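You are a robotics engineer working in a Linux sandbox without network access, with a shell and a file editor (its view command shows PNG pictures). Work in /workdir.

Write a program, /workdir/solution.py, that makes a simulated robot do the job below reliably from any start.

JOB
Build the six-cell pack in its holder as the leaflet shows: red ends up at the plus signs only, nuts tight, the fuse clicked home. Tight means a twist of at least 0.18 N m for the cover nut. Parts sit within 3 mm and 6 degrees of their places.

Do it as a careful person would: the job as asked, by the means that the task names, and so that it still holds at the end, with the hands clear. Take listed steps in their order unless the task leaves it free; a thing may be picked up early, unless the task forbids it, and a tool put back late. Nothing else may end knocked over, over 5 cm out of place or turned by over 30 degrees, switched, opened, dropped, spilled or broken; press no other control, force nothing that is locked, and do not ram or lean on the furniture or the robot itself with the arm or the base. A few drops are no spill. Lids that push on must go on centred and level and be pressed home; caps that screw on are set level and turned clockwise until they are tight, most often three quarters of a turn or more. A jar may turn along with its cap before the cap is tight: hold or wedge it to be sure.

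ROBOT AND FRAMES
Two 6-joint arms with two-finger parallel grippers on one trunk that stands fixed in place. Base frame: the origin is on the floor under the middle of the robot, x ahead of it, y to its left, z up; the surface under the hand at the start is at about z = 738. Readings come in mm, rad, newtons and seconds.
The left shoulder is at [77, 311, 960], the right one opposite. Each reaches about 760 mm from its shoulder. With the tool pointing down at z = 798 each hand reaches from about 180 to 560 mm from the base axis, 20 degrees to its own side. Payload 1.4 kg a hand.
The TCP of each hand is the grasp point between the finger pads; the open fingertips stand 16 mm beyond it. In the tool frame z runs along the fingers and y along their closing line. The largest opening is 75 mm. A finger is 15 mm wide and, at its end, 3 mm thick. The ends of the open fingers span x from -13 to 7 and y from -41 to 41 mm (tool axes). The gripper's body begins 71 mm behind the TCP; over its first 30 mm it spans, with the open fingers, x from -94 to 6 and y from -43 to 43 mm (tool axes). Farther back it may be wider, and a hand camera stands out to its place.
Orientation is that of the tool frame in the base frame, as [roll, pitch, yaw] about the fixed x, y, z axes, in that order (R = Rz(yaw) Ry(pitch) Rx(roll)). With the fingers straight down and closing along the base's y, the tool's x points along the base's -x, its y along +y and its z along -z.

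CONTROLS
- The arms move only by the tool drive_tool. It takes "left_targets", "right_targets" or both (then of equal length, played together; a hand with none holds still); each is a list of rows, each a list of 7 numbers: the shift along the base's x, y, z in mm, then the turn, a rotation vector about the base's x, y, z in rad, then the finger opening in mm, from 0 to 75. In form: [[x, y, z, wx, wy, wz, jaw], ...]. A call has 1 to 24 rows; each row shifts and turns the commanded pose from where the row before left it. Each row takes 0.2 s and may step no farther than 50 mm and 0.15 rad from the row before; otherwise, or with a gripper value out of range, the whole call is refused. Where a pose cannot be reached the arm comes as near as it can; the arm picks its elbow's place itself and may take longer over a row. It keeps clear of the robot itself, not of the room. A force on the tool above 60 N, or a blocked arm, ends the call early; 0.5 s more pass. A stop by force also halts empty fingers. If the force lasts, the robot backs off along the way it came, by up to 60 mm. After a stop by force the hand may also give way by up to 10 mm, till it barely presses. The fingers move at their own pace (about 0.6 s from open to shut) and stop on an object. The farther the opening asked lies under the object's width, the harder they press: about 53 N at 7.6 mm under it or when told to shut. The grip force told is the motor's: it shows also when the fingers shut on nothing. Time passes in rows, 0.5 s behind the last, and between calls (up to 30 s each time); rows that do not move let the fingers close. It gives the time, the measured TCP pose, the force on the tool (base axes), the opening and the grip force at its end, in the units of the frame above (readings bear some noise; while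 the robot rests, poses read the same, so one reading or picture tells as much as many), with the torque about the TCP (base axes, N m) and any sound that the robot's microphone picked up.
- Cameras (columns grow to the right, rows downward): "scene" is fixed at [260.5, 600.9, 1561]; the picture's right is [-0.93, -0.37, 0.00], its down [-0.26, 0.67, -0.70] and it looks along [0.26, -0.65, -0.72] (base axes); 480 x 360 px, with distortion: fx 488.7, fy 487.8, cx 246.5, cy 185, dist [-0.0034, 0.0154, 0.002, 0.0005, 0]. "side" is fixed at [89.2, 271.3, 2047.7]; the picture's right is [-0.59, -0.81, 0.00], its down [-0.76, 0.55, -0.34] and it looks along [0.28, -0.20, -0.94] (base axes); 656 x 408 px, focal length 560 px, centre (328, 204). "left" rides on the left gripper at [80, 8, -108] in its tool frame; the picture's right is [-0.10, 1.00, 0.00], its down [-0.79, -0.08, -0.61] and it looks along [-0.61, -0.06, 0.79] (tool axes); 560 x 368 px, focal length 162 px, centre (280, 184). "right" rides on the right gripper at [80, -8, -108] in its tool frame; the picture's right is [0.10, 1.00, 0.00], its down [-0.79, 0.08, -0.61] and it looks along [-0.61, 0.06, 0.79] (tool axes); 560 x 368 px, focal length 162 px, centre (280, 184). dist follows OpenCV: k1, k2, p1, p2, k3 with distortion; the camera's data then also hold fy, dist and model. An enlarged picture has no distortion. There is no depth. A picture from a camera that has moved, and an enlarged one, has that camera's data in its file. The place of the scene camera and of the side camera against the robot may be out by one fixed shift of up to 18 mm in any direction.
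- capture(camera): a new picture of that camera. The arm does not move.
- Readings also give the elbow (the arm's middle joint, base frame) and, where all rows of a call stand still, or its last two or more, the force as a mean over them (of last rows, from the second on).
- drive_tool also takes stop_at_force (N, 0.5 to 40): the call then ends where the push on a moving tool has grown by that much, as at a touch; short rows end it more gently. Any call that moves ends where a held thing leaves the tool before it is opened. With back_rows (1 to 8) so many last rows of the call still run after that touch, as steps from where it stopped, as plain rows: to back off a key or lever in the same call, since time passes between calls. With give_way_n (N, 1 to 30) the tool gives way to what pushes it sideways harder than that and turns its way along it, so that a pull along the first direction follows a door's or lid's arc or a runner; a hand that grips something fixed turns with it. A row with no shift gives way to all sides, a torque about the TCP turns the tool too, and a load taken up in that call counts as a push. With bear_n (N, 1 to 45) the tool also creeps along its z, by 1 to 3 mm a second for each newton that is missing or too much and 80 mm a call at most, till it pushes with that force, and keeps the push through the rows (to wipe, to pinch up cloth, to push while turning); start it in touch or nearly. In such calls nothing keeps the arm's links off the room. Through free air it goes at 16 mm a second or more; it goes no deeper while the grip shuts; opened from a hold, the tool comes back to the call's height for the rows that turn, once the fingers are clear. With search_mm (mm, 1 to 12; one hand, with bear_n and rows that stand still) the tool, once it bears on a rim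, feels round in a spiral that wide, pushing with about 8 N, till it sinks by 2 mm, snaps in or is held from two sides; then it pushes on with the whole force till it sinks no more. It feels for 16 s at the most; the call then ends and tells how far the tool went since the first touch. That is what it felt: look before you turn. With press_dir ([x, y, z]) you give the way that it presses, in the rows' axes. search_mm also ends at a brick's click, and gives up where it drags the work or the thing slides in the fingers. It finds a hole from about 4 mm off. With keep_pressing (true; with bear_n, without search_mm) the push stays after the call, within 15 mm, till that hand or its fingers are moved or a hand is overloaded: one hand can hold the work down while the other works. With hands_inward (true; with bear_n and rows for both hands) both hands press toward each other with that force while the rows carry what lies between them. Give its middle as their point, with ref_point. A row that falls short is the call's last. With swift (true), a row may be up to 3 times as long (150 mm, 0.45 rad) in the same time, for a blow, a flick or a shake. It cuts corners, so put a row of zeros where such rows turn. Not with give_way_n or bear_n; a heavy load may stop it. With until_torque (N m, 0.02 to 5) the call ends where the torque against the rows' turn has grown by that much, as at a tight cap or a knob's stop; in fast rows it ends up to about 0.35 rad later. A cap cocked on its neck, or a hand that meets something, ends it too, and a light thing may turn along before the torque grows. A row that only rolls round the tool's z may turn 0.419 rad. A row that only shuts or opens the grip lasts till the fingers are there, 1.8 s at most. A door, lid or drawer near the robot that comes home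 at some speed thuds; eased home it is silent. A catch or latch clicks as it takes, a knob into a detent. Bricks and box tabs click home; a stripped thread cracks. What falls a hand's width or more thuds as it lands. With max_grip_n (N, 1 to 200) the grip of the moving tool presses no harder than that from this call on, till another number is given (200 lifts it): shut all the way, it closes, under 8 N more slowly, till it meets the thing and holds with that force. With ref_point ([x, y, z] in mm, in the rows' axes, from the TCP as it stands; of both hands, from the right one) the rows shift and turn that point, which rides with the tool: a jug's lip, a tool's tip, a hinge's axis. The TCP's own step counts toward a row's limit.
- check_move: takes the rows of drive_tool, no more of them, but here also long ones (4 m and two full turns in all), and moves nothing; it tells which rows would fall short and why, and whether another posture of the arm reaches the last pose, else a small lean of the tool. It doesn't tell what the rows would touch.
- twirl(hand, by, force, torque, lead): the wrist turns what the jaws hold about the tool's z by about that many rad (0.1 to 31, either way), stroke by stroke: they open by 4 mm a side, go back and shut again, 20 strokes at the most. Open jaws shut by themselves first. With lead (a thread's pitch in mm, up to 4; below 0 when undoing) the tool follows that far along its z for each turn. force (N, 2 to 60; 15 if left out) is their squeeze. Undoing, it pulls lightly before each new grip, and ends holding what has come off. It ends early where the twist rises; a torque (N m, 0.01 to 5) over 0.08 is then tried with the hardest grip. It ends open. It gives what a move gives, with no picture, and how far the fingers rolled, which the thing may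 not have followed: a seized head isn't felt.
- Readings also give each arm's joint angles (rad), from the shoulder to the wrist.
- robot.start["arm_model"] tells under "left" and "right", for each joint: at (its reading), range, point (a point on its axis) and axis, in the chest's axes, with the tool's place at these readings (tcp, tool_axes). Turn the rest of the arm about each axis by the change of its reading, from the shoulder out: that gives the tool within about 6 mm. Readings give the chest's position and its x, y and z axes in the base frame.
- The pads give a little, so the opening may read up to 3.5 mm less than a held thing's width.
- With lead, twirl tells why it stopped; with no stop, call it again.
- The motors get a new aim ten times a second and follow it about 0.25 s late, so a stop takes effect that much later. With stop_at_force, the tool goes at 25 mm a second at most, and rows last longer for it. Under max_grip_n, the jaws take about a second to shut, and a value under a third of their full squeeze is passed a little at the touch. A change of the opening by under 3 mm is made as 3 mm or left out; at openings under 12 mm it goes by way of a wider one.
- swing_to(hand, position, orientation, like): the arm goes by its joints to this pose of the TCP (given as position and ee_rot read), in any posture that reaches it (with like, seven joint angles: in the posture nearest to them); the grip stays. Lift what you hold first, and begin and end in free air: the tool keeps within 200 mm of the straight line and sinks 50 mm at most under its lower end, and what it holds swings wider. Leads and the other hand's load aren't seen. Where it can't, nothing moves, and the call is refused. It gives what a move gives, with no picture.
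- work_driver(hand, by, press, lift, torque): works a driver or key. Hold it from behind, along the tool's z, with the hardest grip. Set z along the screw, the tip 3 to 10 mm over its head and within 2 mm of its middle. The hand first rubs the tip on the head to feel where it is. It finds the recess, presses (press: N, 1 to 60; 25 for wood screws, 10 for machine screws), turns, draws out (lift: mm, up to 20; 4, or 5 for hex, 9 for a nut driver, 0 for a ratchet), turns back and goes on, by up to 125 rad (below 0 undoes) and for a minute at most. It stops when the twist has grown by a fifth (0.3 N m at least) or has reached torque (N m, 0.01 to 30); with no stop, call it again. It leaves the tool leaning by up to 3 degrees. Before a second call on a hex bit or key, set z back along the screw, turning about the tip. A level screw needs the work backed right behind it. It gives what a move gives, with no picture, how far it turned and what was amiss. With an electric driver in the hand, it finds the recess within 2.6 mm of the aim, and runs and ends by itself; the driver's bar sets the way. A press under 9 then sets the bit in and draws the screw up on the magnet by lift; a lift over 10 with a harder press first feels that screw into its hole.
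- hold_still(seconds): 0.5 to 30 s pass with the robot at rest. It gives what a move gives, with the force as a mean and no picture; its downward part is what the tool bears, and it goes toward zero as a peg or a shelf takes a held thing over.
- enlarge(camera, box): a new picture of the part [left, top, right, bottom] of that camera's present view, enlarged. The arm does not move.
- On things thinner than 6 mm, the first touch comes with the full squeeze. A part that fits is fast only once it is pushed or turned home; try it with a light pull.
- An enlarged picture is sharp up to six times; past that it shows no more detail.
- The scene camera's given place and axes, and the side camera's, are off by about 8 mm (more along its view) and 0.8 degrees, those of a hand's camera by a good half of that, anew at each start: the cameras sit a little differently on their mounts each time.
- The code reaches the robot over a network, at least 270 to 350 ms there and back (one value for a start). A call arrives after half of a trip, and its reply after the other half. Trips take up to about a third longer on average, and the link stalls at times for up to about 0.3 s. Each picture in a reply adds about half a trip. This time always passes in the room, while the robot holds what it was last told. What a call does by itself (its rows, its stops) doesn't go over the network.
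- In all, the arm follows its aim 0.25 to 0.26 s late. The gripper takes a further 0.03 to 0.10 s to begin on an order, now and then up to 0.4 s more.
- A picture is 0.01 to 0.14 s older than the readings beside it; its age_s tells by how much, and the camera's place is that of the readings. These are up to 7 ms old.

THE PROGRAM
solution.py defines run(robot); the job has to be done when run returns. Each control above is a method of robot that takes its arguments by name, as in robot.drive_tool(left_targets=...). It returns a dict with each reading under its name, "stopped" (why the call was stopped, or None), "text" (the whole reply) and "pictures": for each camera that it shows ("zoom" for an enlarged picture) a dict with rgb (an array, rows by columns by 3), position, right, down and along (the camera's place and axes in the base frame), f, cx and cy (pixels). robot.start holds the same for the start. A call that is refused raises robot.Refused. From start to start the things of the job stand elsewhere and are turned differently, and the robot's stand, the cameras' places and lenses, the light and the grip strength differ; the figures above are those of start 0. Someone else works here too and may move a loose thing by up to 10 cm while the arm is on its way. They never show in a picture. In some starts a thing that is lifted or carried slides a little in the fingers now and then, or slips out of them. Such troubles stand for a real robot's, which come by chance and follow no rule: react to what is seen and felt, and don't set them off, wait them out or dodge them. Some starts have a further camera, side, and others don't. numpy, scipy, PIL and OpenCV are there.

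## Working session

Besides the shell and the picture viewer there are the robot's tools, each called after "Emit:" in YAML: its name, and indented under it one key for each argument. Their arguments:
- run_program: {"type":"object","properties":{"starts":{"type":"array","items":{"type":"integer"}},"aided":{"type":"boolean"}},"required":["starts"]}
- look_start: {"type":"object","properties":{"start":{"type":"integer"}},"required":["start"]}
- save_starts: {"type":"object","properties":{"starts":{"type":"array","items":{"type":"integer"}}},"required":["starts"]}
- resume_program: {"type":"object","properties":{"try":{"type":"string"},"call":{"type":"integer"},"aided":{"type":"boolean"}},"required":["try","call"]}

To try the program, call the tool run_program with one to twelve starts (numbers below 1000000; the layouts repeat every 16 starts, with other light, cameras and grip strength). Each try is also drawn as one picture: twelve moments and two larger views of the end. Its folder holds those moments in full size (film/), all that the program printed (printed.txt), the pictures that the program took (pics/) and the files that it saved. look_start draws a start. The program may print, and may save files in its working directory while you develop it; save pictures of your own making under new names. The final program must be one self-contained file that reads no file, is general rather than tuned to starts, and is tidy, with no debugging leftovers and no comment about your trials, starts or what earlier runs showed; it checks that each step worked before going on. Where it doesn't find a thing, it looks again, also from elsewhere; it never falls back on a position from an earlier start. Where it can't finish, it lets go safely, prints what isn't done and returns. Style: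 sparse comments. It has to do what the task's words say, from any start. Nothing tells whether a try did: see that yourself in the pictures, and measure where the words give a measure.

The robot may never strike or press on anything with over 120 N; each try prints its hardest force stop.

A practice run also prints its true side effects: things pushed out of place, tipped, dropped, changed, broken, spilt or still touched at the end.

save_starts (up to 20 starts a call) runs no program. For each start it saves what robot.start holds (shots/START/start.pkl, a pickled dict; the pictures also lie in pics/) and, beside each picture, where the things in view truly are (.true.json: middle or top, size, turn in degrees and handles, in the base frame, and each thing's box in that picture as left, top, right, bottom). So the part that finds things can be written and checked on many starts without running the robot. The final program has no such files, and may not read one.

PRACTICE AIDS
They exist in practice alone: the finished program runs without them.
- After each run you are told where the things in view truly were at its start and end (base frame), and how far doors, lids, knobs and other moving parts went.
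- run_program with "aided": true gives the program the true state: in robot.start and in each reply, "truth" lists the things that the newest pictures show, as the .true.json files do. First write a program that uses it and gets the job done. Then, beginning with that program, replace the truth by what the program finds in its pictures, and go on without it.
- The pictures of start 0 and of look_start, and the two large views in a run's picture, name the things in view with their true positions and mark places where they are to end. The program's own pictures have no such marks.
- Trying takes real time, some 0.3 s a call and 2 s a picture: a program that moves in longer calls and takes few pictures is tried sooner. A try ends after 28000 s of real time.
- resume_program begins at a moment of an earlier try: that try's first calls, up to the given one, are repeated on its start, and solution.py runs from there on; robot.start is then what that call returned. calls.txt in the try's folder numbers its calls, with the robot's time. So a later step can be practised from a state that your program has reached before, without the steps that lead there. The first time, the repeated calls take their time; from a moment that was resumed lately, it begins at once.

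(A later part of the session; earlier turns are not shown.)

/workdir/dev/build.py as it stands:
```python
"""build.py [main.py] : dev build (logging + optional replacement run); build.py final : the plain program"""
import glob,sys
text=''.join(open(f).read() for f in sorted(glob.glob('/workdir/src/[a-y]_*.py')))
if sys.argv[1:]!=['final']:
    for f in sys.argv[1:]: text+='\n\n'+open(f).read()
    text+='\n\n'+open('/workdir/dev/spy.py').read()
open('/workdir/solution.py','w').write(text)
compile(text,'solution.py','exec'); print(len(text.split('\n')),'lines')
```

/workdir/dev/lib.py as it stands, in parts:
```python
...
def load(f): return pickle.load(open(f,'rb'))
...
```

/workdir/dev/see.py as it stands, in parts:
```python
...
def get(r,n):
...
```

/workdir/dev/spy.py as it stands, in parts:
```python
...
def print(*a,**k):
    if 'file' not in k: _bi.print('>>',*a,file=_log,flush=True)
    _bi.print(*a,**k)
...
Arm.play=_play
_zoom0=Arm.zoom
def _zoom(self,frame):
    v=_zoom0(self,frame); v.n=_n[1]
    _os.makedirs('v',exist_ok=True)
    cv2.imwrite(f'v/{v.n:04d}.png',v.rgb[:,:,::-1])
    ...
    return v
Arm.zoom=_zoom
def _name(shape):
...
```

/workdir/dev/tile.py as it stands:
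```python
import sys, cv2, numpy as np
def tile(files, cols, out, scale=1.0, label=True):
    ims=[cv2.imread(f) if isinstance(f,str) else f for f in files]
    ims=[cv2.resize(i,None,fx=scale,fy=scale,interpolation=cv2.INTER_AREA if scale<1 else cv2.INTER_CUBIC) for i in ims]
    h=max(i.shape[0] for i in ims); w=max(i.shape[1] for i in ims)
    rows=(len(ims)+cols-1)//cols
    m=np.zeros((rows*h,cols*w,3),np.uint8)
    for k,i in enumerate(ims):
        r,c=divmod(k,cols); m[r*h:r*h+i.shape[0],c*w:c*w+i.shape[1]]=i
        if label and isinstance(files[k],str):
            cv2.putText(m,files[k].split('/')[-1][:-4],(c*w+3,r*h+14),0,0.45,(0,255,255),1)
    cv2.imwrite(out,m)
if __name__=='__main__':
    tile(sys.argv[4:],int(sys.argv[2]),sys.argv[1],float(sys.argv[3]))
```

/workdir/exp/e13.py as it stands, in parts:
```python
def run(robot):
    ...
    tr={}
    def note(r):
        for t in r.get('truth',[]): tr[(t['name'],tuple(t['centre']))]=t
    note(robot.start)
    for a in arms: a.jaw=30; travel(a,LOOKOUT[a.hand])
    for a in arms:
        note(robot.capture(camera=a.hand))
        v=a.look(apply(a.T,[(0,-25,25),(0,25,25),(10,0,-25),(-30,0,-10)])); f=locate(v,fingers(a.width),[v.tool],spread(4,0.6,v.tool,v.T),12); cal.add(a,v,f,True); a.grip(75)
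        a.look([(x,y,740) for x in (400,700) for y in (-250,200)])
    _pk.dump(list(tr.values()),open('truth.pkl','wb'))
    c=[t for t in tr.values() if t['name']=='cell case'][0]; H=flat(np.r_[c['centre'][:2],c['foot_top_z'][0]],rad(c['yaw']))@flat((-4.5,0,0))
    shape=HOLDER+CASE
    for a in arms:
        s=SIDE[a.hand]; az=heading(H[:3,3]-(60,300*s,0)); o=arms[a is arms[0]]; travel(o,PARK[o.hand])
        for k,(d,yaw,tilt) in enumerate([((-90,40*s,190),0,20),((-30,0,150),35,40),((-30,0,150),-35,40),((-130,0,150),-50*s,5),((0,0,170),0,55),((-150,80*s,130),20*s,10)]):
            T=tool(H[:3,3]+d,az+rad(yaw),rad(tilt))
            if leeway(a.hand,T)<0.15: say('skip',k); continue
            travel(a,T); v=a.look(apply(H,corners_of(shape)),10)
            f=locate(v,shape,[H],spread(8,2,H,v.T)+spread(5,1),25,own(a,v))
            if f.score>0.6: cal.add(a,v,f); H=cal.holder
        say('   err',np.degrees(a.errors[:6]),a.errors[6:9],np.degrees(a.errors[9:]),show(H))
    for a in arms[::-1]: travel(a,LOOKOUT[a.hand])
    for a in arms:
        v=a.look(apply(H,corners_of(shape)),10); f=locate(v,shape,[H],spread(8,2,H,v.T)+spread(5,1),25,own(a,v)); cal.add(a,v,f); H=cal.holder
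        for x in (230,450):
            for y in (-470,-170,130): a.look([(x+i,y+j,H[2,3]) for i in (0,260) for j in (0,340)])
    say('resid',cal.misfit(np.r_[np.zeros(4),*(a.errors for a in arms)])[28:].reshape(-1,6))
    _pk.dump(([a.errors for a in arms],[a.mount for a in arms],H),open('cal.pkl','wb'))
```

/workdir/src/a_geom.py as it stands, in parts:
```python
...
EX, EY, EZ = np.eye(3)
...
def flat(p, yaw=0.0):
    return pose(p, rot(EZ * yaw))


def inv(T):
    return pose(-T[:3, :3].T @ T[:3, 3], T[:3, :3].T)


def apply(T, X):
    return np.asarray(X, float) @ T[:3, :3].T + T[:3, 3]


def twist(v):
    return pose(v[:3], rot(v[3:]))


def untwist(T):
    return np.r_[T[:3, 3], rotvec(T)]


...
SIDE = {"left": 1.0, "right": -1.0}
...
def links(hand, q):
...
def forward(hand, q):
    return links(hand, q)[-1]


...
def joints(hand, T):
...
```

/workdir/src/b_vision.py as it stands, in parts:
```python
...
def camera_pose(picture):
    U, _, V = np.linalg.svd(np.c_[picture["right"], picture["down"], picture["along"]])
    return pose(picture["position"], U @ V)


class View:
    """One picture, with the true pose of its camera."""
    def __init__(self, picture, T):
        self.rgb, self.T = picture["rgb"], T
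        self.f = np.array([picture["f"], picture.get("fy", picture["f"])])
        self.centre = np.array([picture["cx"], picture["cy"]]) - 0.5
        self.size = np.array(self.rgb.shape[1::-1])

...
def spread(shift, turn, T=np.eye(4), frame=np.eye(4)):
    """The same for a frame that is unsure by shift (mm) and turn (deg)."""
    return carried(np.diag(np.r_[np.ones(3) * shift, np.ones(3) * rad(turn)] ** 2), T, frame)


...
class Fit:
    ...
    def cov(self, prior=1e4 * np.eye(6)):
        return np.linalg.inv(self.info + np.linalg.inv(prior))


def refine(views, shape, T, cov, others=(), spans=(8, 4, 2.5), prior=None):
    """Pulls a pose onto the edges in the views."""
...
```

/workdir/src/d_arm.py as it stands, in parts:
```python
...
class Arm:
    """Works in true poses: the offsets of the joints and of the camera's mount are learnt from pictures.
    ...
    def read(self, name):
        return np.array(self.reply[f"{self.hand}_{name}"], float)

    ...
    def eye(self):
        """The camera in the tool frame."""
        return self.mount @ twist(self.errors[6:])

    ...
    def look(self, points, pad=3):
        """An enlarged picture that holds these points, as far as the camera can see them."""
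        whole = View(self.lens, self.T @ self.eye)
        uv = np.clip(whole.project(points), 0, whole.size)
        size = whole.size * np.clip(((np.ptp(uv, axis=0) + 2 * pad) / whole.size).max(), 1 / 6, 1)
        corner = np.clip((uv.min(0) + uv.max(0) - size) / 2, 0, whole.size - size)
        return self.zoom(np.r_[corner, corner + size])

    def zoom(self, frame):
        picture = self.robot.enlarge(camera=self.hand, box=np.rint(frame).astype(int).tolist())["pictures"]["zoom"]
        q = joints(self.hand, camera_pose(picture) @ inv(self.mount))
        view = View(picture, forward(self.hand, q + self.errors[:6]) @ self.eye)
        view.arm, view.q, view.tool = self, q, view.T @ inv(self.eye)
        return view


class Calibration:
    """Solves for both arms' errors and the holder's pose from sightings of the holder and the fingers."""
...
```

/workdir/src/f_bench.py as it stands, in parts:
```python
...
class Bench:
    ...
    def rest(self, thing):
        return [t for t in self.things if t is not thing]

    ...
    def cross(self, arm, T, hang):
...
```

View /workdir/out/a.png

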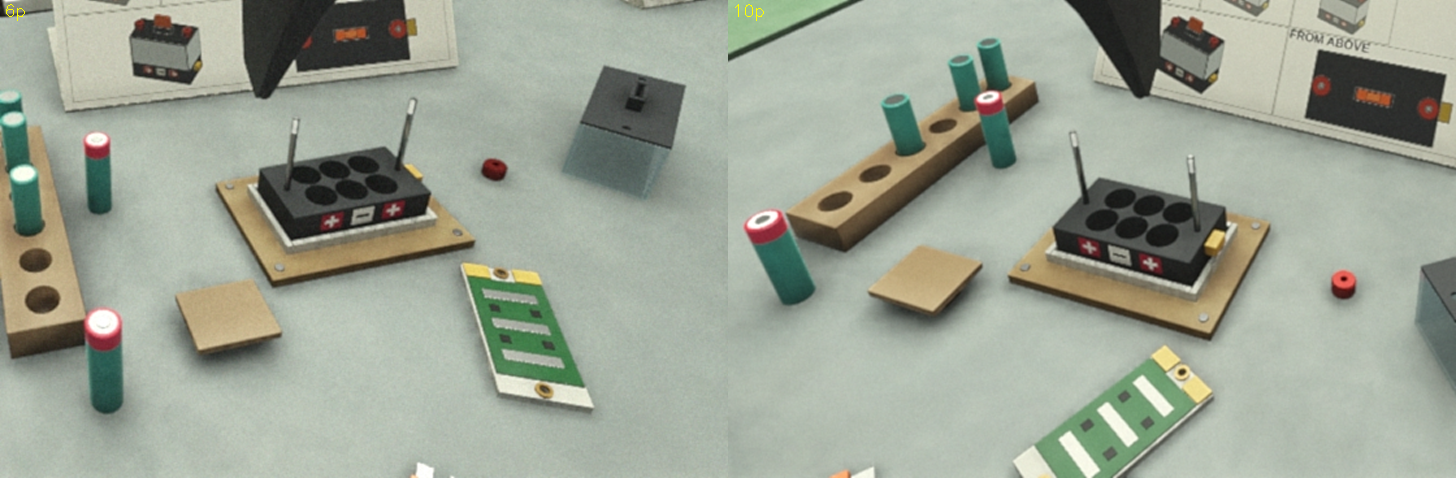

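```bash
cd /workdir && python - <<'E'
p='src/d_arm.py'; s=open(p).read()
s=s.replace('''        picture = self.robot.enlarge(camera=self.hand, box=np.rint(frame).astype(int).tolist())["pictures"]["zoom"]
        q = joints(self.hand, camera_pose(picture) @ inv(self.mount))
''','''        return self.view(self.robot.enlarge(camera=self.hand, box=np.rint(frame).astype(int).tolist())["pictures"]["zoom"])

    def panorama(self):
        """All that the camera sees below the fingers, put together from six enlarged pictures."""
        whole, slots = View(self.lens, None), []
        for row, column in itertools.product(range(2), range(3)):
            corner = whole.size * (column, row)
            tile = self.zoom(np.r_[corner, corner + whole.size] / 3)
            scale = 3 * whole.f / tile.f
            warp = np.c_[np.diag(scale), 3 * whole.centre + 1 - corner - scale * tile.centre]
            slots.append(cv2.warpAffine(tile.rgb, warp, whole.size, borderMode=cv2.BORDER_REPLICATE))
        rgb = np.vstack([np.hstack(slots[:3]), np.hstack(slots[3:])])
        return self.view({**tile.picture, "rgb": rgb, **{key: 3 * self.lens[key] for key in ("f", "cx", "cy")}})

    def view(self, picture):
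        q = joints(self.hand, camera_pose(picture) @ inv(self.mount))
''')
open(p,'w').write(s)
p='src/b_vision.py'; s=open(p).read()
s=s.replace('''        self.rgb, self.T = picture["rgb"], T
        self.f = np.array([picture["f"], picture.get("fy", picture["f"])])
''','''        self.picture, self.rgb, self.T = picture, picture["rgb"], T
        self.f = np.full(2, float(picture["f"]))
''')
open(p,'w').write(s)
p='dev/spy.py'; s=open(p).read()
s=s.replace('''_zoom0=Arm.zoom
def _zoom(self,frame):
    v=_zoom0(self,frame); v.n=_n[1]
''','''_zoom0=Arm.view
def _zoom(self,frame):
    v=_zoom0(self,frame); v.n=_n[1]
    if _sys._getframe(2).f_code.co_name=='panorama': return v
''').replace('Arm.zoom=_zoom','Arm.view=_zoom')
open(p,'w').write(s)
p='exp/e13.py'; s=open(p).read()
s=s.replace("a.look([(x,y,740) for x in (400,700) for y in (-250,200)])","a.panorama()").replace("    c=[t for","    if not tr: return\n    c=[t for")
s=s.replace('''        for x in (230,450):
            for y in (-470,-170,130): a.look([(x+i,y+j,H[2,3]) for i in (0,260) for j in (0,340)])
''','')
s=s.replace("((-150,80*s,130),20*s,10)]","((-150,80*s,130),20*s,10),((-220,200*s,130),0,30),((-200,-60*s,130),30*s,30),((-20,40*s,140),-50*s,-10),((-60,180*s,150),-60*s,40),((-20,0,130),90*s,35)]")
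open(p,'w').write(s)
E
python dev/build.py exp/common.py exp/e13.py
```

```text
1205 lines
```

Emit:
run_program:
  starts: [0,1,2,3,4,5,6,7,8,9,10,12]
  aided: true

```text
start 0: the program ran to its end; ended at 111 s after 60 calls; force stops 0; side effects: none; picture: runs/026_start0/film.png
truly, at the start (base frame, mm): round cell middle [355.0, 91.0, 773.0], turned 73.0 degrees; round cell middle [462.0, 180.0, 779.0], turned 180.0 degrees; round cell middle [426.0, 180.0, 779.0], turned 180.0 degrees; round cell middle [534.0, 179.0, 779.0], turned 180.0 degrees; round cell middle [637.0, 9.0, 773.0], turned -22.0 degrees; round cell middle [570.0, 179.0, 779.0], turned 180.0 degrees; contact board middle [298.0, -80.0, 742.0], turned 0.0 degrees; pack cover middle [569.0, -236.0, 772.0], turned 86.0 degrees; cover nut middle [429.0, -84.0, 744.0], turned 43.0 degrees; cover nut middle [461.0, -161.0, 744.0], turned 156.0 degrees; plug-in fuse middle [398.0, -25.0, 743.0], turned -121.0 degrees; cell case middle [530.0, -80.0, 795.0], turned -97.0 degrees; fuse block middle [466.0, 58.0, 747.0], turned -97.0 degrees; cell block middle [480.0, 179.0, 751.0], turned 0.0 degrees
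truly, at the end (base frame, mm): round cell middle [355.0, 91.0, 773.0], turned 73.0 degrees; round cell middle [462.0, 180.0, 779.0], turned 180.0 degrees; round cell middle [426.0, 180.0, 779.0], turned 180.0 degrees; round cell middle [534.0, 179.0, 779.0], turned 180.0 degrees; round cell middle [637.0, 9.0, 773.0], turned -22.0 degrees; round cell middle [570.0, 179.0, 779.0], turned 180.0 degrees; contact board middle [298.0, -80.0, 742.0], turned 0.0 degrees; pack cover middle [569.0, -236.0, 772.0], turned 86.0 degrees; cover nut middle [429.0, -84.0, 744.0], turned 43.0 degrees; cover nut middle [461.0, -161.0, 744.0], turned 156.0 degrees; plug-in fuse middle [398.0, -25.0, 743.0], turned -121.0 degrees; cell block middle [480.0, 179.0, 751.0], turned 0.0 degrees; fuse block middle [466.0, 58.0, 747.0], turned -97.0 degrees; cell case middle [530.0, -80.0, 795.0], turned -97.0 degrees

start 1: the program ran to its end; ended at 105 s after 59 calls; force stops 0; side effects: none; picture: runs/026_start1/film.png
truly, at the start (base frame, mm): round cell middle [343.0, 159.0, 780.0], turned -117.0 degrees; round cell middle [495.0, 290.0, 786.0], turned -171.0 degrees; round cell middle [385.0, 183.0, 780.0], turned -81.0 degrees; round cell middle [566.0, 301.0, 786.0], turned -171.0 degrees; round cell middle [683.0, 177.0, 780.0], turned 89.0 degrees; round cell middle [602.0, 307.0, 786.0], turned -171.0 degrees; contact board middle [457.0, -188.0, 749.0], turned 116.0 degrees; pack cover middle [660.0, 14.0, 778.0], turned 104.0 degrees; cover nut middle [482.0, -67.0, 751.0], turned -143.0 degrees; cover nut middle [550.0, -72.0, 751.0], turned 95.0 degrees; plug-in fuse middle [354.0, 63.0, 749.0], turned 25.0 degrees; cell block middle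 [513.0, 293.0, 758.0], turned 9.0 degrees; cell case middle [561.0, 51.0, 802.0], turned -85.0 degrees; fuse block middle [470.0, 172.0, 754.0], turned -85.0 degrees
truly, at the end (base frame, mm): round cell middle [343.0, 159.0, 780.0], turned -117.0 degrees; round cell middle [495.0, 290.0, 786.0], turned -171.0 degrees; round cell middle [385.0, 183.0, 780.0], turned -81.0 degrees; round cell middle [566.0, 301.0, 786.0], turned -171.0 degrees; round cell middle [683.0, 177.0, 780.0], turned 89.0 degrees; round cell middle [602.0, 307.0, 786.0], turned -171.0 degrees; contact board middle [457.0, -188.0, 749.0], turned 116.0 degrees; pack cover middle [660.0, 14.0, 778.0], turned 104.0 degrees; cover nut middle [482.0, -67.0, 751.0], turned -143.0 degrees; cover nut middle [550.0, -72.0, 751.0], turned 95.0 degrees; plug-in fuse middle [354.0, 63.0, 749.0], turned 25.0 degrees; fuse block middle [470.0, 172.0, 754.0], turned -85.0 degrees; cell block middle [513.0, 293.0, 758.0], turned 9.0 degrees; cell case middle [561.0, 51.0, 802.0], turned -85.0 degrees

start 2: the program ran to its end; ended at 115 s after 62 calls; force stops 0; side effects: none; picture: runs/026_start2/film.png
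truly, at the start (base frame, mm): round cell middle [329.0, 263.0, 744.0], turned 70.0 degrees; round cell middle [475.0, 244.0, 774.0], turned 169.0 degrees; round cell middle [285.0, 232.0, 768.0], turned -142.0 degrees; round cell middle [546.0, 230.0, 774.0], turned 169.0 degrees; round cell middle [368.0, 343.0, 768.0], turned 79.0 degrees; round cell middle [581.0, 223.0, 774.0], turned 169.0 degrees; contact board middle [383.0, -232.0, 737.0], turned 105.0 degrees; pack cover middle [623.0, -262.0, 767.0], turned -98.0 degrees; cover nut middle [318.0, 36.0, 739.0], turned 7.0 degrees; cover nut middle [467.0, -119.0, 739.0], turned -180.0 degrees; plug-in fuse middle [259.0, 89.0, 738.0], turned 13.0 degrees; cell case middle [506.0, 21.0, 790.0], turned -96.0 degrees; fuse block middle [440.0, 158.0, 742.0], turned -96.0 degrees; cell block middle [493.0, 241.0, 746.0], turned -11.0 degrees
truly, at the end (base frame, mm): round cell middle [329.0, 263.0, 744.0], turned 70.0 degrees; round cell middle [475.0, 244.0, 774.0], turned 169.0 degrees; round cell middle [285.0, 232.0, 768.0], turned -142.0 degrees; round cell middle [546.0, 230.0, 774.0], turned 169.0 degrees; round cell middle [368.0, 343.0, 768.0], turned 79.0 degrees; round cell middle [581.0, 223.0, 774.0], turned 169.0 degrees; contact board middle [383.0, -232.0, 737.0], turned 105.0 degrees; pack cover middle [623.0, -262.0, 767.0], turned -98.0 degrees; cover nut middle [318.0, 36.0, 739.0], turned 7.0 degrees; cover nut middle [467.0, -119.0, 739.0], turned -180.0 degrees; plug-in fuse middle [259.0, 89.0, 738.0], turned 13.0 degrees; fuse block middle [440.0, 158.0, 742.0], turned -96.0 degrees; cell block middle [493.0, 241.0, 746.0], turned -11.0 degrees; cell case middle [506.0, 21.0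, 790.0], turned -96.0 degrees

start 3: the program ran to its end; ended at 102 s after 60 calls; force stops 0; side effects: none; picture: runs/026_start3/film.png
truly, at the start (base frame, mm): round cell middle [415.0, 414.0, 765.0], turned -156.0 degrees; round cell middle [524.0, 263.0, 771.0], turned -180.0 degrees; round cell middle [367.0, 138.0, 765.0], turned 40.0 degrees; round cell middle [596.0, 264.0, 771.0], turned -180.0 degrees; round cell middle [632.0, 341.0, 765.0], turned -129.0 degrees; round cell middle [632.0, 264.0, 771.0], turned -180.0 degrees; contact board middle [315.0, -6.0, 734.0], turned -129.0 degrees; pack cover middle [457.0, -262.0, 763.0], turned 76.0 degrees; cover nut middle [446.0, -33.0, 736.0], turned 126.0 degrees; cover nut middle [481.0, -87.0, 736.0], turned 141.0 degrees; plug-in fuse middle [512.0, 191.0, 739.0], turned -29.0 degrees; fuse block middle [483.0, 190.0, 739.0], turned -96.0 degrees; cell block middle [542.0, 264.0, 743.0], turned 0.0 degrees; cell case middle [529.0, 59.0, 787.0], turned -92.0 degrees
truly, at the end (base frame, mm): round cell middle [415.0, 414.0, 765.0], turned -156.0 degrees; round cell middle [524.0, 263.0, 771.0], turned -180.0 degrees; round cell middle [367.0, 138.0, 765.0], turned 40.0 degrees; round cell middle [596.0, 264.0, 771.0], turned -180.0 degrees; round cell middle [632.0, 341.0, 765.0], turned -129.0 degrees; round cell middle [632.0, 264.0, 771.0], turned -180.0 degrees; contact board middle [315.0, -6.0, 734.0], turned -129.0 degrees; pack cover middle [457.0, -262.0, 763.0], turned 76.0 degrees; cover nut middle [446.0, -33.0, 736.0], turned 126.0 degrees; cover nut middle [481.0, -87.0, 736.0], turned 141.0 degrees; plug-in fuse middle [512.0, 191.0, 739.0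], turned -29.0 degrees; fuse block middle [483.0, 190.0, 739.0], turned -96.0 degrees; cell block middle [542.0, 264.0, 743.0], turned 0.0 degrees; cell case middle [529.0, 59.0, 787.0], turned -92.0 degrees

start 4: the program ran to its end; ended at 117 s after 63 calls; force stops 0; side effects: none; picture: runs/026_start4/film.png
truly, at the start (base frame, mm): round cell middle [354.0, 223.0, 772.0], turned -7.0 degrees; round cell middle [468.0, 292.0, 778.0], turned -175.0 degrees; round cell middle [325.0, 304.0, 747.0], turned 90.0 degrees; round cell middle [540.0, 299.0, 778.0], turned -175.0 degrees; round cell middle [517.0, 359.0, 772.0], turned 93.0 degrees; round cell middle [576.0, 302.0, 778.0], turned -175.0 degrees; contact board middle [346.0, -27.0, 741.0], turned 73.0 degrees; pack cover middle [630.0, 134.0, 770.0], turned 37.0 degrees; cover nut middle [480.0, -53.0, 743.0], turned -138.0 degrees; cover nut middle [520.0, -144.0, 743.0], turned 17.0 degrees; plug-in fuse middle [330.0, 88.0, 741.0], turned 51.0 degrees; fuse block middle [415.0, 196.0, 746.0], turned -85.0 degrees; cell block middle [486.0, 294.0, 750.0], turned 5.0 degrees; cell case middle [507.0, 75.0, 794.0], turned -85.0 degrees
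truly, at the end (base frame, mm): round cell middle [354.0, 223.0, 772.0], turned -7.0 degrees; round cell middle [468.0, 292.0, 778.0], turned -175.0 degrees; round cell middle [325.0, 304.0, 747.0], turned 90.0 degrees; round cell middle [540.0, 299.0, 778.0], turned -175.0 degrees; round cell middle [517.0, 359.0, 772.0], turned 93.0 degrees; round cell middle [576.0, 302.0, 778.0], turned -175.0 degrees; contact board middle [346.0, -27.0, 741.0], turned 73.0 degrees; pack cover middle [630.0, 134.0, 770.0], turned 37.0 degrees; cover nut middle [480.0, -53.0, 743.0], turned -138.0 degrees; cover nut middle [520.0, -144.0, 743.0], turned 17.0 degrees; plug-in fuse middle [330.0, 88.0, 741.0], turned 51.0 degrees; fuse block middle [415.0, 196.0, 746.0], turned -85.0 degrees; cell block middle [486.0, 294.0, 750.0], turned 5.0 degrees; cell case middle [507.0, 75.0, 794.0], turned -85.0 degrees

start 5: the program ran to its end; ended at 17 s after 20 calls; force stops 0; side effects: none; picture: runs/026_start5/film.png
truly, at the start (base frame, mm): 
truly, at the end (base frame, mm):

start 6: the program ran to its end; ended at 15 s after 20 calls; force stops 0; side effects: none; picture: runs/026_start6/film.png
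truly, at the start (base frame, mm): 
truly, at the end (base frame, mm):

start 7: the program ran to its end; ended at 116 s after 61 calls; force stops 0; side effects: none; picture: runs/026_start7/film.png
truly, at the start (base frame, mm): round cell middle [509.0, 186.0, 769.0], turned -63.0 degrees; round cell middle [489.0, 94.0, 775.0], turned 180.0 degrees; round cell middle [427.0, 164.0, 769.0], turned -46.0 degrees; round cell middle [561.0, 93.0, 775.0], turned 180.0 degrees; round cell middle [610.0, 171.0, 769.0], turned 109.0 degrees; round cell middle [597.0, 93.0, 775.0], turned 180.0 degrees; contact board middle [334.0, -79.0, 738.0], turned -65.0 degrees; pack cover middle [388.0, -240.0, 767.0], turned 118.0 degrees; cover nut middle [513.0, -254.0, 740.0], turned 25.0 degrees; cover nut middle [503.0, -392.0, 740.0], turned -83.0 degrees; plug-in fuse middle [297.0, 16.0, 738.0], turned 74.0 degrees; fuse block middle [426.0, 4.0, 743.0], turned -90.0 degrees; cell case middle [505.0, -126.0, 791.0], turned -90.0 degrees; video antenna middle [460.0, 698.0, 777.0], turned -90.0 degrees; cell block middle [507.0, 93.0, 747.0], turned 0.0 degrees; thumb nut middle [343.0, 797.0, 740.0], turned -90.0 degrees
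truly, at the end (base frame, mm): round cell middle [509.0, 186.0, 769.0], turned -63.0 degrees; round cell middle [489.0, 94.0, 775.0], turned 180.0 degrees; round cell middle [427.0, 164.0, 769.0], turned -46.0 degrees; round cell middle [561.0, 93.0, 775.0], turned 180.0 degrees; round cell middle [610.0, 171.0, 769.0], turned 109.0 degrees; round cell middle [597.0, 93.0, 775.0], turned 180.0 degrees; contact board middle [334.0, -79.0, 738.0], turned -65.0 degrees; pack cover middle [388.0, -240.0, 767.0], turned 118.0 degrees; cover nut middle [513.0, -254.0, 740.0], turned 25.0 degrees; cover nut middle [503.0, -392.0, 740.0], turned -83.0 degrees; plug-in fuse middle [297.0, 16.0, 738.0], turned 74.0 degrees; cell case middle [505.0, -126.0, 791.0], turned -90.0 degrees; cell block middle [507.0, 93.0, 747.0], turned 0.0 degrees; fuse block middle [426.0, 4.0, 743.0], turned -90.0 degrees

start 8: the program ran to its end; ended at 17 s after 20 calls; force stops 0; side effects: none; picture: runs/026_start8/film.png
truly, at the start (base frame, mm): round cell middle [438.0, 266.0, 777.0], turned -130.0 degrees; round cell middle [561.0, 208.0, 783.0], turned -179.0 degrees; round cell middle [543.0, 297.0, 777.0], turned 48.0 degrees; round cell middle [633.0, 209.0, 783.0], turned -179.0 degrees; round cell middle [443.0, 108.0, 777.0], turned 21.0 degrees; round cell middle [669.0, 210.0, 783.0], turned -179.0 degrees; contact board middle [421.0, -33.0, 746.0], turned 87.0 degrees; pack cover middle [469.0, -314.0, 776.0], turned -115.0 degrees; cover nut middle [628.0, -126.0, 748.0], turned 27.0 degrees; cover nut middle [526.0, -184.0, 748.0], turned 72.0 degrees; plug-in fuse middle [485.0, -30.0, 747.0], turned 28.0 degrees
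truly, at the end (base frame, mm): round cell middle [438.0, 266.0, 777.0], turned -130.0 degrees; round cell middle [561.0, 208.0, 783.0], turned -179.0 degrees; round cell middle [543.0, 297.0, 777.0], turned 48.0 degrees; round cell middle [633.0, 209.0, 783.0], turned -179.0 degrees; round cell middle [443.0, 108.0, 777.0], turned 21.0 degrees; round cell middle [669.0, 210.0, 783.0], turned -179.0 degrees; contact board middle [421.0, -33.0, 746.0], turned 87.0 degrees; pack cover middle [469.0, -314.0, 776.0], turned -115.0 degrees; cover nut middle [628.0, -126.0, 748.0], turned 27.0 degrees; cover nut middle [526.0, -184.0, 748.0], turned 72.0 degrees; plug-in fuse middle [485.0, -30.0, 747.0], turned 28.0 degrees; fuse block middle [507.0, 105.0, 751.0], turned -89.0 degrees; cell block middle [579.0, 208.0, 755.0], turned 1.0 degrees
Traceback (most recent call last):
  File "solution.py", line 1201, in run
    try: _run0(_Robot(robot))
         ~~~~~^^^^^^^^^^^^^^^
  File "solution.py", line 1125, in run
    c=[t for t in tr.values() if t['name']=='cell case'][0]; H=flat(np.r_[c['centre'][:2],c['foot_top_z'][0]],rad(c['yaw']))@flat((-4.5,0,0))
      ~~~~~~~~~~~~~~~~~~~~~~~~~~~~~~~~~~~~~~~~~~~~~~~~~~^^^
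IndexError: list index out of range

start 9: the program ran to its end; ended at 102 s after 55 calls; force stops 0; side effects: none; picture: runs/026_start9/film.png
truly, at the start (base frame, mm): round cell middle [470.0, 75.0, 773.0], turned 178.0 degrees; round cell middle [541.0, 72.0, 773.0], turned 178.0 degrees; round cell middle [409.0, 112.0, 767.0], turned 104.0 degrees; round cell middle [613.0, 70.0, 773.0], turned 178.0 degrees; round cell middle [550.0, 138.0, 767.0], turned -98.0 degrees; round cell middle [649.0, 68.0, 773.0], turned 178.0 degrees; contact board middle [358.0, -176.0, 736.0], turned 173.0 degrees; pack cover middle [663.0, -62.0, 765.0], turned 131.0 degrees; cover nut middle [584.0, -272.0, 738.0], turned -161.0 degrees; cover nut middle [547.0, -358.0, 738.0], turned 167.0 degrees; plug-in fuse middle [344.0, -59.0, 736.0], turned -110.0 degrees; cell case middle [548.0, -140.0, 789.0], turned -95.0 degrees; fuse block middle [480.0, -4.0, 741.0], turned -95.0 degrees; video antenna middle [568.0, 685.0, 775.0], turned -95.0 degrees
truly, at the end (base frame, mm): round cell middle [470.0, 75.0, 773.0], turned 178.0 degrees; round cell middle [541.0, 72.0, 773.0], turned 178.0 degrees; round cell middle [409.0, 112.0, 767.0], turned 104.0 degrees; round cell middle [613.0, 70.0, 773.0], turned 178.0 degrees; round cell middle [550.0, 138.0, 767.0], turned -98.0 degrees; round cell middle [649.0, 68.0, 773.0], turned 178.0 degrees; contact board middle [358.0, -176.0, 736.0], turned 173.0 degrees; pack cover middle [663.0, -62.0, 765.0], turned 131.0 degrees; cover nut middle [584.0, -272.0, 738.0], turned -161.0 degrees; cover nut middle [547.0, -358.0, 738.0], turned 167.0 degrees; plug-in fuse middle [344.0, -59.0,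 736.0], turned -110.0 degrees; cell case middle [548.0, -140.0, 789.0], turned -95.0 degrees; fuse block middle [480.0, -4.0, 741.0], turned -95.0 degrees; cell block middle [559.0, 72.0, 745.0], turned -2.0 degrees

start 10: the program ran to its end; ended at 104 s after 60 calls; force stops 0; side effects: none; picture: runs/026_start10/film.png
truly, at the start (base frame, mm): round cell middle [385.0, 91.0, 780.0], turned 112.0 degrees; round cell middle [505.0, 286.0, 786.0], turned 178.0 degrees; round cell middle [319.0, 215.0, 780.0], turned 152.0 degrees; round cell middle [577.0, 284.0, 786.0], turned 178.0 degrees; round cell middle [609.0, 188.0, 780.0], turned -144.0 degrees; round cell middle [613.0, 283.0, 786.0], turned 178.0 degrees; contact board middle [669.0, -171.0, 749.0], turned -114.0 degrees; pack cover middle [656.0, 15.0, 779.0], turned 102.0 degrees; cover nut middle [478.0, -148.0, 751.0], turned 77.0 degrees; cover nut middle [547.0, -250.0, 751.0], turned -80.0 degrees; plug-in fuse middle [445.0, 76.0, 754.0], turned 144.0 degrees; cell block middle [523.0, 286.0, 758.0], turned -2.0 degrees; fuse block middle [440.0, 198.0, 754.0], turned -92.0 degrees
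truly, at the end (base frame, mm): round cell middle [385.0, 91.0, 780.0], turned 112.0 degrees; round cell middle [505.0, 286.0, 786.0], turned 178.0 degrees; round cell middle [319.0, 215.0, 780.0], turned 152.0 degrees; round cell middle [577.0, 284.0, 786.0], turned 178.0 degrees; round cell middle [609.0, 188.0, 780.0], turned -144.0 degrees; round cell middle [613.0, 283.0, 786.0], turned 178.0 degrees; contact board middle [669.0, -171.0, 749.0], turned -114.0 degrees; pack cover middle [656.0, 15.0, 779.0], turned 102.0 degrees; cover nut middle [478.0, -148.0, 751.0], turned 77.0 degrees; cover nut middle [547.0, -250.0, 751.0], turned -80.0 degrees; plug-in fuse middle [445.0, 76.0, 754.0], turned 144.0 degrees; fuse block middle [440.0, 198.0, 754.0], turned -92.0 degrees; cell block middle [523.0, 286.0, 758.0], turned -2.0 degrees; cell case middle [517.0, 66.0, 802.0], turned -92.0 degrees

start 12: the program ran to its end; ended at 17 s after 20 calls; force stops 0; side effects: none; picture: runs/026_start12/film.png
truly, at the start (base frame, mm): 
truly, at the end (base frame, mm):
```

```bash
cd /workdir; tail -qn1 runs/026*/log.txt; ls -la --time-style=full-iso runs/026*/start.pkl | cut -c41-50,66-; ls runs/026_start0/v | grep png | tr '\n' ' '; df -h /workdir | tail -1; du -sh runs
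```

```text
calls 60 real 107.78 cpu 11.35
calls 59 real 101.87 cpu 10.17
calls 60 real 101.08 cpu 10.81
calls 20 real 17.7 cpu 1.59
calls 62 real 113.77 cpu 12.74
calls 60 real 102.91 cpu 11.54
calls 63 real 113.32 cpu 12.45
calls 20 real 17.88 cpu 1.35
calls 20 real 16.45 cpu 1.24
calls 61 real 109.77 cpu 11.28
calls 20 real 18.67 cpu 1.38
calls 55 real 90.97 cpu 8.39
 08:14:41. runs/026_start0/start.pkl
 08:15:13. runs/026_start1/start.pkl
 08:15:14. runs/026_start10/start.pkl
 08:14:58. runs/026_start12/start.pkl
 08:15:14. runs/026_start2/start.pkl
 08:14:41. runs/026_start3/start.pkl
 08:14:58. runs/026_start4/start.pkl
 08:14:41. runs/026_start5/start.pkl
 08:15:10. runs/026_start6/start.pkl
 08:14:58. runs/026_start7/start.pkl
 08:14:41. runs/026_start8/start.pkl
 08:14:58. runs/026_start9/start.pkl
0004.png 0011.png 0013.png 0020.png 0023.png 0025.png 0027.png 0029.png 0031.png 0033.png 0035.png 0037.png 0040.png 0042.png 0044.png 0046.png 0048.png 0050.png 0052.png 0054.png 0056.png 0059.png 0060.png /dev/vda        252G  2.3G   79G   3% /
808M	runs
```

```bash
cd /workdir/dev && cat > cal1.py <<'E'
from see import *
def grav(hand,q):
    F=links(hand,q); s=SIDE[hand]
    pts=[(apply(F[1],(0,0,132)),1.4,1),(apply(F[2],(120,0,50)),1.0,2),(F[3][:3,3],0.45,3),(F[4][:3,3],0.4,4),(apply(F[6],(-35,0,-100)),0.8,5)]
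    axes=[F[i][:3,:3]@a for i,a in enumerate((-s*EZ,EY,EY,EY,s*EX,s*EZ))]
    return np.array([sum(axes[j]@np.cross(p-F[j][:3,3],(0,0,-9.81*m))/1000 for p,m,k in pts if k>=j) for j in range(6)])
data=[]
for r in sorted(glob.glob('/workdir/runs/026_*')):
    if not os.path.exists(r+'/cal.pkl'): continue
    e,m,H=load(r+'/cal.pkl'); S=[]
    for f in sorted(glob.glob(r+'/v/*.fits')):
        v=get(r,int(f[-9:-5])); x=v.fits[0]; hand=v.d['hand']; onh=len(x['shape'])==4
        fit=refine([v],x['shape'],x['T'],x['cov'],x['others'],(2.5,))
        slack=spread(0.4,0.5) if onh else spread(0.7,0.1,fit.T,v.tool)
        S.append((hand,None if onh else v.d['q'],inv(fit.T)@v.T,np.linalg.inv(np.linalg.cholesky(2*fit.cov()+slack)),grav(hand,v.d['q'])))
    data.append((r[-7:],dict(zip(SIDE,m)),H,S))
pickle.dump(data,open('/tmp/caldata.pkl','wb'))
E
python cal1.py; cat > cal2.py <<'E'
from lib import *
data=load('/tmp/caldata.pkl')
print(np.array([s[4] for s in data[0][3] if s[0]=='left']))
G0=np.array([0,7,5.5,0.8,0,0]); Q0=np.array([0,0.5,1.5,0,1.57,0])
models={'plain':(0,lambda e,q,g:0,[]),
 'grav':(6,lambda e,q,g:e*(g-G0),[0.003,0.003,0.003,0.02,0.02,0.02]),
 'scale':(6,lambda e,q,g:e*(q-Q0),[0.01]*6),
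 'sign':(6,lambda e,q,g:e*np.tanh(g/0.1),[0.01]*6),
 'both':(12,lambda e,q,g:e[:6]*(g-G0)+e[6:]*(q-Q0),[0.003,0.003,0.003,0.02,0.02,0.02]+[0.01]*6)}
for name,(k,fn,sig) in models.items():
    SIG=np.r_[Calibration.SIGMA,sig]; out=[]; P=[]; R=[]
    for r,m,H,S in data:
        def mis(v,raw=False):
            E=dict(zip(SIDE,v[4:].reshape(2,-1))); rest=[] if raw else [e/SIG for e in E.values()]
            for hand,q,cam,W,g in S:
                e=E[hand]; eye=m[hand]@twist(e[6:12])
                if q is not None: eye=inv(H@flat(v[:3],v[3]))@forward(hand,q+e[:6]+fn(e[12:],q,g))@eye
                rest.append((np.eye(6) if raw else W)@untwist(cam@inv(eye)))
            return np.concatenate(rest)
        s=least_squares(mis,np.zeros(4+2*len(SIG)),x_scale='jac',max_nfev=6); out.append(2*s.cost/(6*len(S))); P+=list(s.x[4:].reshape(2,-1)[:,12:]); R+=list(mis(s.x,True).reshape(-1,6)[2:])
    R=np.array(R); print(name,np.array(out),'rms',R[:,:3].std(0),np.degrees(R[:,3:].std(0)))
    if k: print('  mean',1000*np.mean(P,0),'\n  sd  ',1000*np.std(P,0))
E
python cal2.py
```

```text
[[ 0.    3.84  5.4   0.4  -0.01 -0.  ]
 [ 0.   12.12  5.65  0.41 -0.01  0.  ]
 [ 0.   12.85  6.05  0.71 -0.14 -0.  ]
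 [ 0.   12.67  6.09  0.74  0.14  0.  ]
 [ 0.   11.75  6.28  1.12  0.01 -0.  ]
 [ 0.   10.92  5.5   0.2   0.01 -0.  ]
 [ 0.    4.78  5.5   0.67  0.02 -0.  ]
 [ 0.   11.84  5.77  0.45 -0.14 -0.  ]
 [ 0.   10.65  5.46  0.17  0.28  0.  ]
 [ 0.    3.69  5.39  0.44 -0.   -0.  ]]
plain [ 16.73  19.05  17.23  34.62  76.91 160.55  98.44 161.28] rms [11.93  6.81  5.34] [1.05 1.47 1.04]
grav [ 14.68  16.19  15.28  31.75  75.38 155.58  95.93 153.72] rms [11.71  6.54  5.3 ] [1.01 1.43 1.05]
  mean [-0.    0.43  2.24 -2.6   2.89  4.27] 
  sd   [0.   0.17 2.17 5.07 8.44 3.85]
scale [ 15.46  15.92  14.97  31.06  73.82 143.39  90.02 148.06] rms [11.34  6.28  5.  ] [0.97 1.43 1.02]
  mean [-2.    0.01  0.9   1.67 -1.33 -1.15] 
  sd   [2.75 3.45 2.11 3.02 3.46 1.86]
sign [ 13.41  13.98  16.01  28.47  73.87 143.67  88.45 139.32] rms [11.4   6.18  5.03] [0.94 1.39 1.05]
  mean [-0.    2.07  1.7   1.72  0.67  9.43] 
  sd   [0.   1.19 1.57 2.79 1.74 8.37]
both [ 13.98  13.64  13.89  28.55  72.5  139.24  88.01 141.6 ] rms [11.17  6.06  4.96] [0.94 1.41 1.02]
  mean [ 0.    0.43  2.16 -2.21  2.77  4.02 -2.   -0.57  1.16  1.55 -1.04 -1.01] 
  sd   [0.   0.18 2.16 4.29 6.53 3.69 2.73 3.23 1.96 2.76 2.82 1.7 ]
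```

```bash
cd /workdir/dev && grep -h 'shape27 s0.[0-6]' ../runs/026*/log.txt | cut -c1-120; sed -i "s/^        fit=refine/        if x['score']<0.7: continue\n        fit=refine/" cal1.py && python cal1.py && python cal2.py | tail -13
```

```text
  @39 run<run shape27 s0.67 n870 [489.6  84.4 744.1] [ -0.   -0.1 -84.2] moved[-0.9  0.  -0.4] 0.2s
  @32 run<run shape27 s0.41 n573 [ 557.5 -144.2  751. ] [  2.3   3.7 -97.4] moved[12.2 -3.  16.6] 0.3s
  @34 run<run shape27 s0.40 n437 [ 550.7 -146.3  750. ] [  1.1   2.1 -97. ] moved[ 5.5 -5.1 15.6] 0.3s
  @36 run<run shape27 s0.45 n565 [ 554.6 -140.8  749. ] [  2.8   4.9 -96.7] moved[ 9.3  0.4 14.6] 0.3s
plain [ 16.73  19.05  17.23  34.62  76.91 157.36  98.44 161.27] rms [11.66  6.71  5.29] [1.03 1.38 1.05]
grav [ 14.68  16.19  15.28  31.75  75.38 151.93  95.93 153.73] rms [11.43  6.45  5.23] [0.99 1.34 1.06]
  mean [-0.    0.42  2.1  -2.66  2.32  4.25] 
  sd   [0.   0.16 2.61 5.13 9.05 3.9 ]
scale [ 15.46  15.92  14.97  31.06  73.82 139.9   90.02 146.96] rms [11.04  6.19  4.94] [0.96 1.34 1.03]
  mean [-2.08  0.02  0.88  1.7  -1.15 -1.15] 
  sd   [2.87 3.44 2.08 3.06 3.63 1.85]
sign [ 13.41  13.98  16.01  28.47  73.87 140.73  88.45 137.63] rms [11.11  6.07  4.97] [0.92 1.29 1.06]
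  mean [-0.    2.11  1.74  1.8   0.61  9.39] 
  sd   [0.   1.25 1.64 2.9  1.81 8.44]
both [ 13.98  13.64  13.89  28.55  72.5  135.4   88.01 140.68] rms [10.86  5.97  4.89] [0.92 1.31 1.03]
  mean [ 0.    0.42  2.03 -2.26  2.3   4.01 -2.08 -0.56  1.14  1.58 -0.88 -1.  ] 
  sd   [0.   0.17 2.52 4.35 7.09 3.74 2.84 3.22 1.93 2.79 2.99 1.7 ]
```

```bash
cd /workdir/dev && sed -i "s/x_scale='jac',max_nfev=6/x_scale='jac',method='lm',ftol=1e-3/" cal2.py && python cal2.py | tail -13; grep -v '^#' ../runs/026_start9/log.txt | head -24 | cut -c1-150
```

```text
plain [1.37 1.17 1.59 1.49 2.04 1.38 1.67 2.2 ] rms [1.28 1.21 1.31] [0.2  0.24 0.18]
grav [0.84 0.72 1.   0.87 1.26 0.9  1.1  1.57] rms [1.02 0.67 0.89] [0.2  0.18 0.17]
  mean [ 0.    1.45  0.05  6.41  2.75 -0.13] 
  sd   [0.   0.44 0.77 1.94 8.73 0.61]
scale [0.85 0.72 0.98 0.88 1.25 0.81 1.04 1.44] rms [0.93 0.71 0.69] [0.22 0.16 0.17]
  mean [-2.42  9.77 -0.86 -6.9  -2.25  0.68] 
  sd   [2.79 5.13 1.41 1.81 4.27 1.53]
sign [1.34 1.13 1.52 1.48 2.01 1.37 1.6  1.98] rms [1.25 1.16 1.31] [0.2  0.24 0.18]
  mean [ 0.    0.58  0.49  4.69 -0.54 -0.38] 
  sd   [0.   0.33 0.49 4.34 2.69 1.36]
both [0.79 0.64 0.94 0.83 1.21 0.76 1.01 1.37] rms [0.94 0.62 0.67] [0.22 0.16 0.17]
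  mean [-0.    1.13  0.28  4.01  0.72 -0.01 -1.96  2.9   1.04 -2.17 -2.57  0.66] 
  sd   [0.   0.44 0.7  2.89 9.46 0.53 2.77 3.13 1.39 3.7  1.78 1.59]
  @4 run<run shape4 s0.86 n257 [ 305.6  227.8 1056.1] [-179.9   20.4  169.6] moved[ 5.5 -2.1 -1.9] 0.2s
  @13 run<run shape4 s0.82 n228 [ 297.7 -221.1 1064.6] [ 179.6   20.1 -169.8] moved[-2.4  6.7  5.1] 0.1s
skip 0
skip 1
skip 2
skip 3
  @23 run<run shape27 s0.96 n616 [ 556.8 -139.7  749.8] [  2.4   0.5 -96.3] moved[ 8.4 -4.2  8.8] 0.2s
  @25 run<run shape27 s0.96 n1204 [ 537.3 -144.8  736.2] [ -0.9  -0.3 -96.8] moved[-6.9 -4.7 -1.8] 0.3s
  @27 run<run shape27 s0.97 n1211 [ 538.8 -134.   734.2] [ -0.5  -0.1 -95.3] moved[-2.9  3.3 -6.5] 0.3s
skip 7
skip 8
  @29 run<run shape27 s0.85 n1105 [ 543.  -141.   730.2] [ -0.4  -0.3 -95.7] moved[-2.9 -0.2 -4.2] 0.2s
skip 10
   err [-0.01  0.96  0.49 -0.13 -0.23  2.28] [ 0.01 -0.08 -6.06] [ 0.56  0.26 -0.09] [ 545.3 -141.2  734.4] [  0.    0.  -95.4]
  @32 run<run shape27 s0.41 n573 [ 557.5 -144.2  751. ] [  2.3   3.7 -97.4] moved[12.2 -3.  16.6] 0.3s
  @34 run<run shape27 s0.40 n437 [ 550.7 -146.3  750. ] [  1.1   2.1 -97. ] moved[ 5.5 -5.1 15.6] 0.3s
  @36 run<run shape27 s0.45 n565 [ 554.6 -140.8  749. ] [  2.8   4.9 -96.7] moved[ 9.3  0.4 14.6] 0.3s
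  @38 run<run shape27 s0.90 n1058 [ 550.8 -122.1  747. ] [  1.7   4.1 -97.8] moved[ 5.6 19.1 12.6] 0.2s
  @40 run<run shape27 s0.92 n370 [ 541.2 -151.7  737.4] [  0.1   0.1 -97. ] moved[ 2.  -4.1  3.3] 0.1s
  @42 run<run shape27 s0.94 n907 [ 530.1 -158.3  732.5] [ -0.2  -0.6 -97.4] moved[-1.4 -2.6 -2.9] 0.2s
  @44 run<run shape27 s0.91 n726 [ 531.3 -153.7  730.5] [ -0.3  -0.3 -96.8] moved[-1.1  1.1 -4.9] 0.2s
  @46 run<run shape27 s0.94 n1080 [ 533.2 -151.9  733.2] [ -0.4   0.4 -96.8] moved[-1.1  0.8  0.5] 0.3s
skip 8
  @48 run<run shape27 s0.85 n1188 [ 534.5 -151.7  731.8] [ -0.2   0.4 -96.9] moved[ 0.6  1.4 -1.3] 0.3s
```

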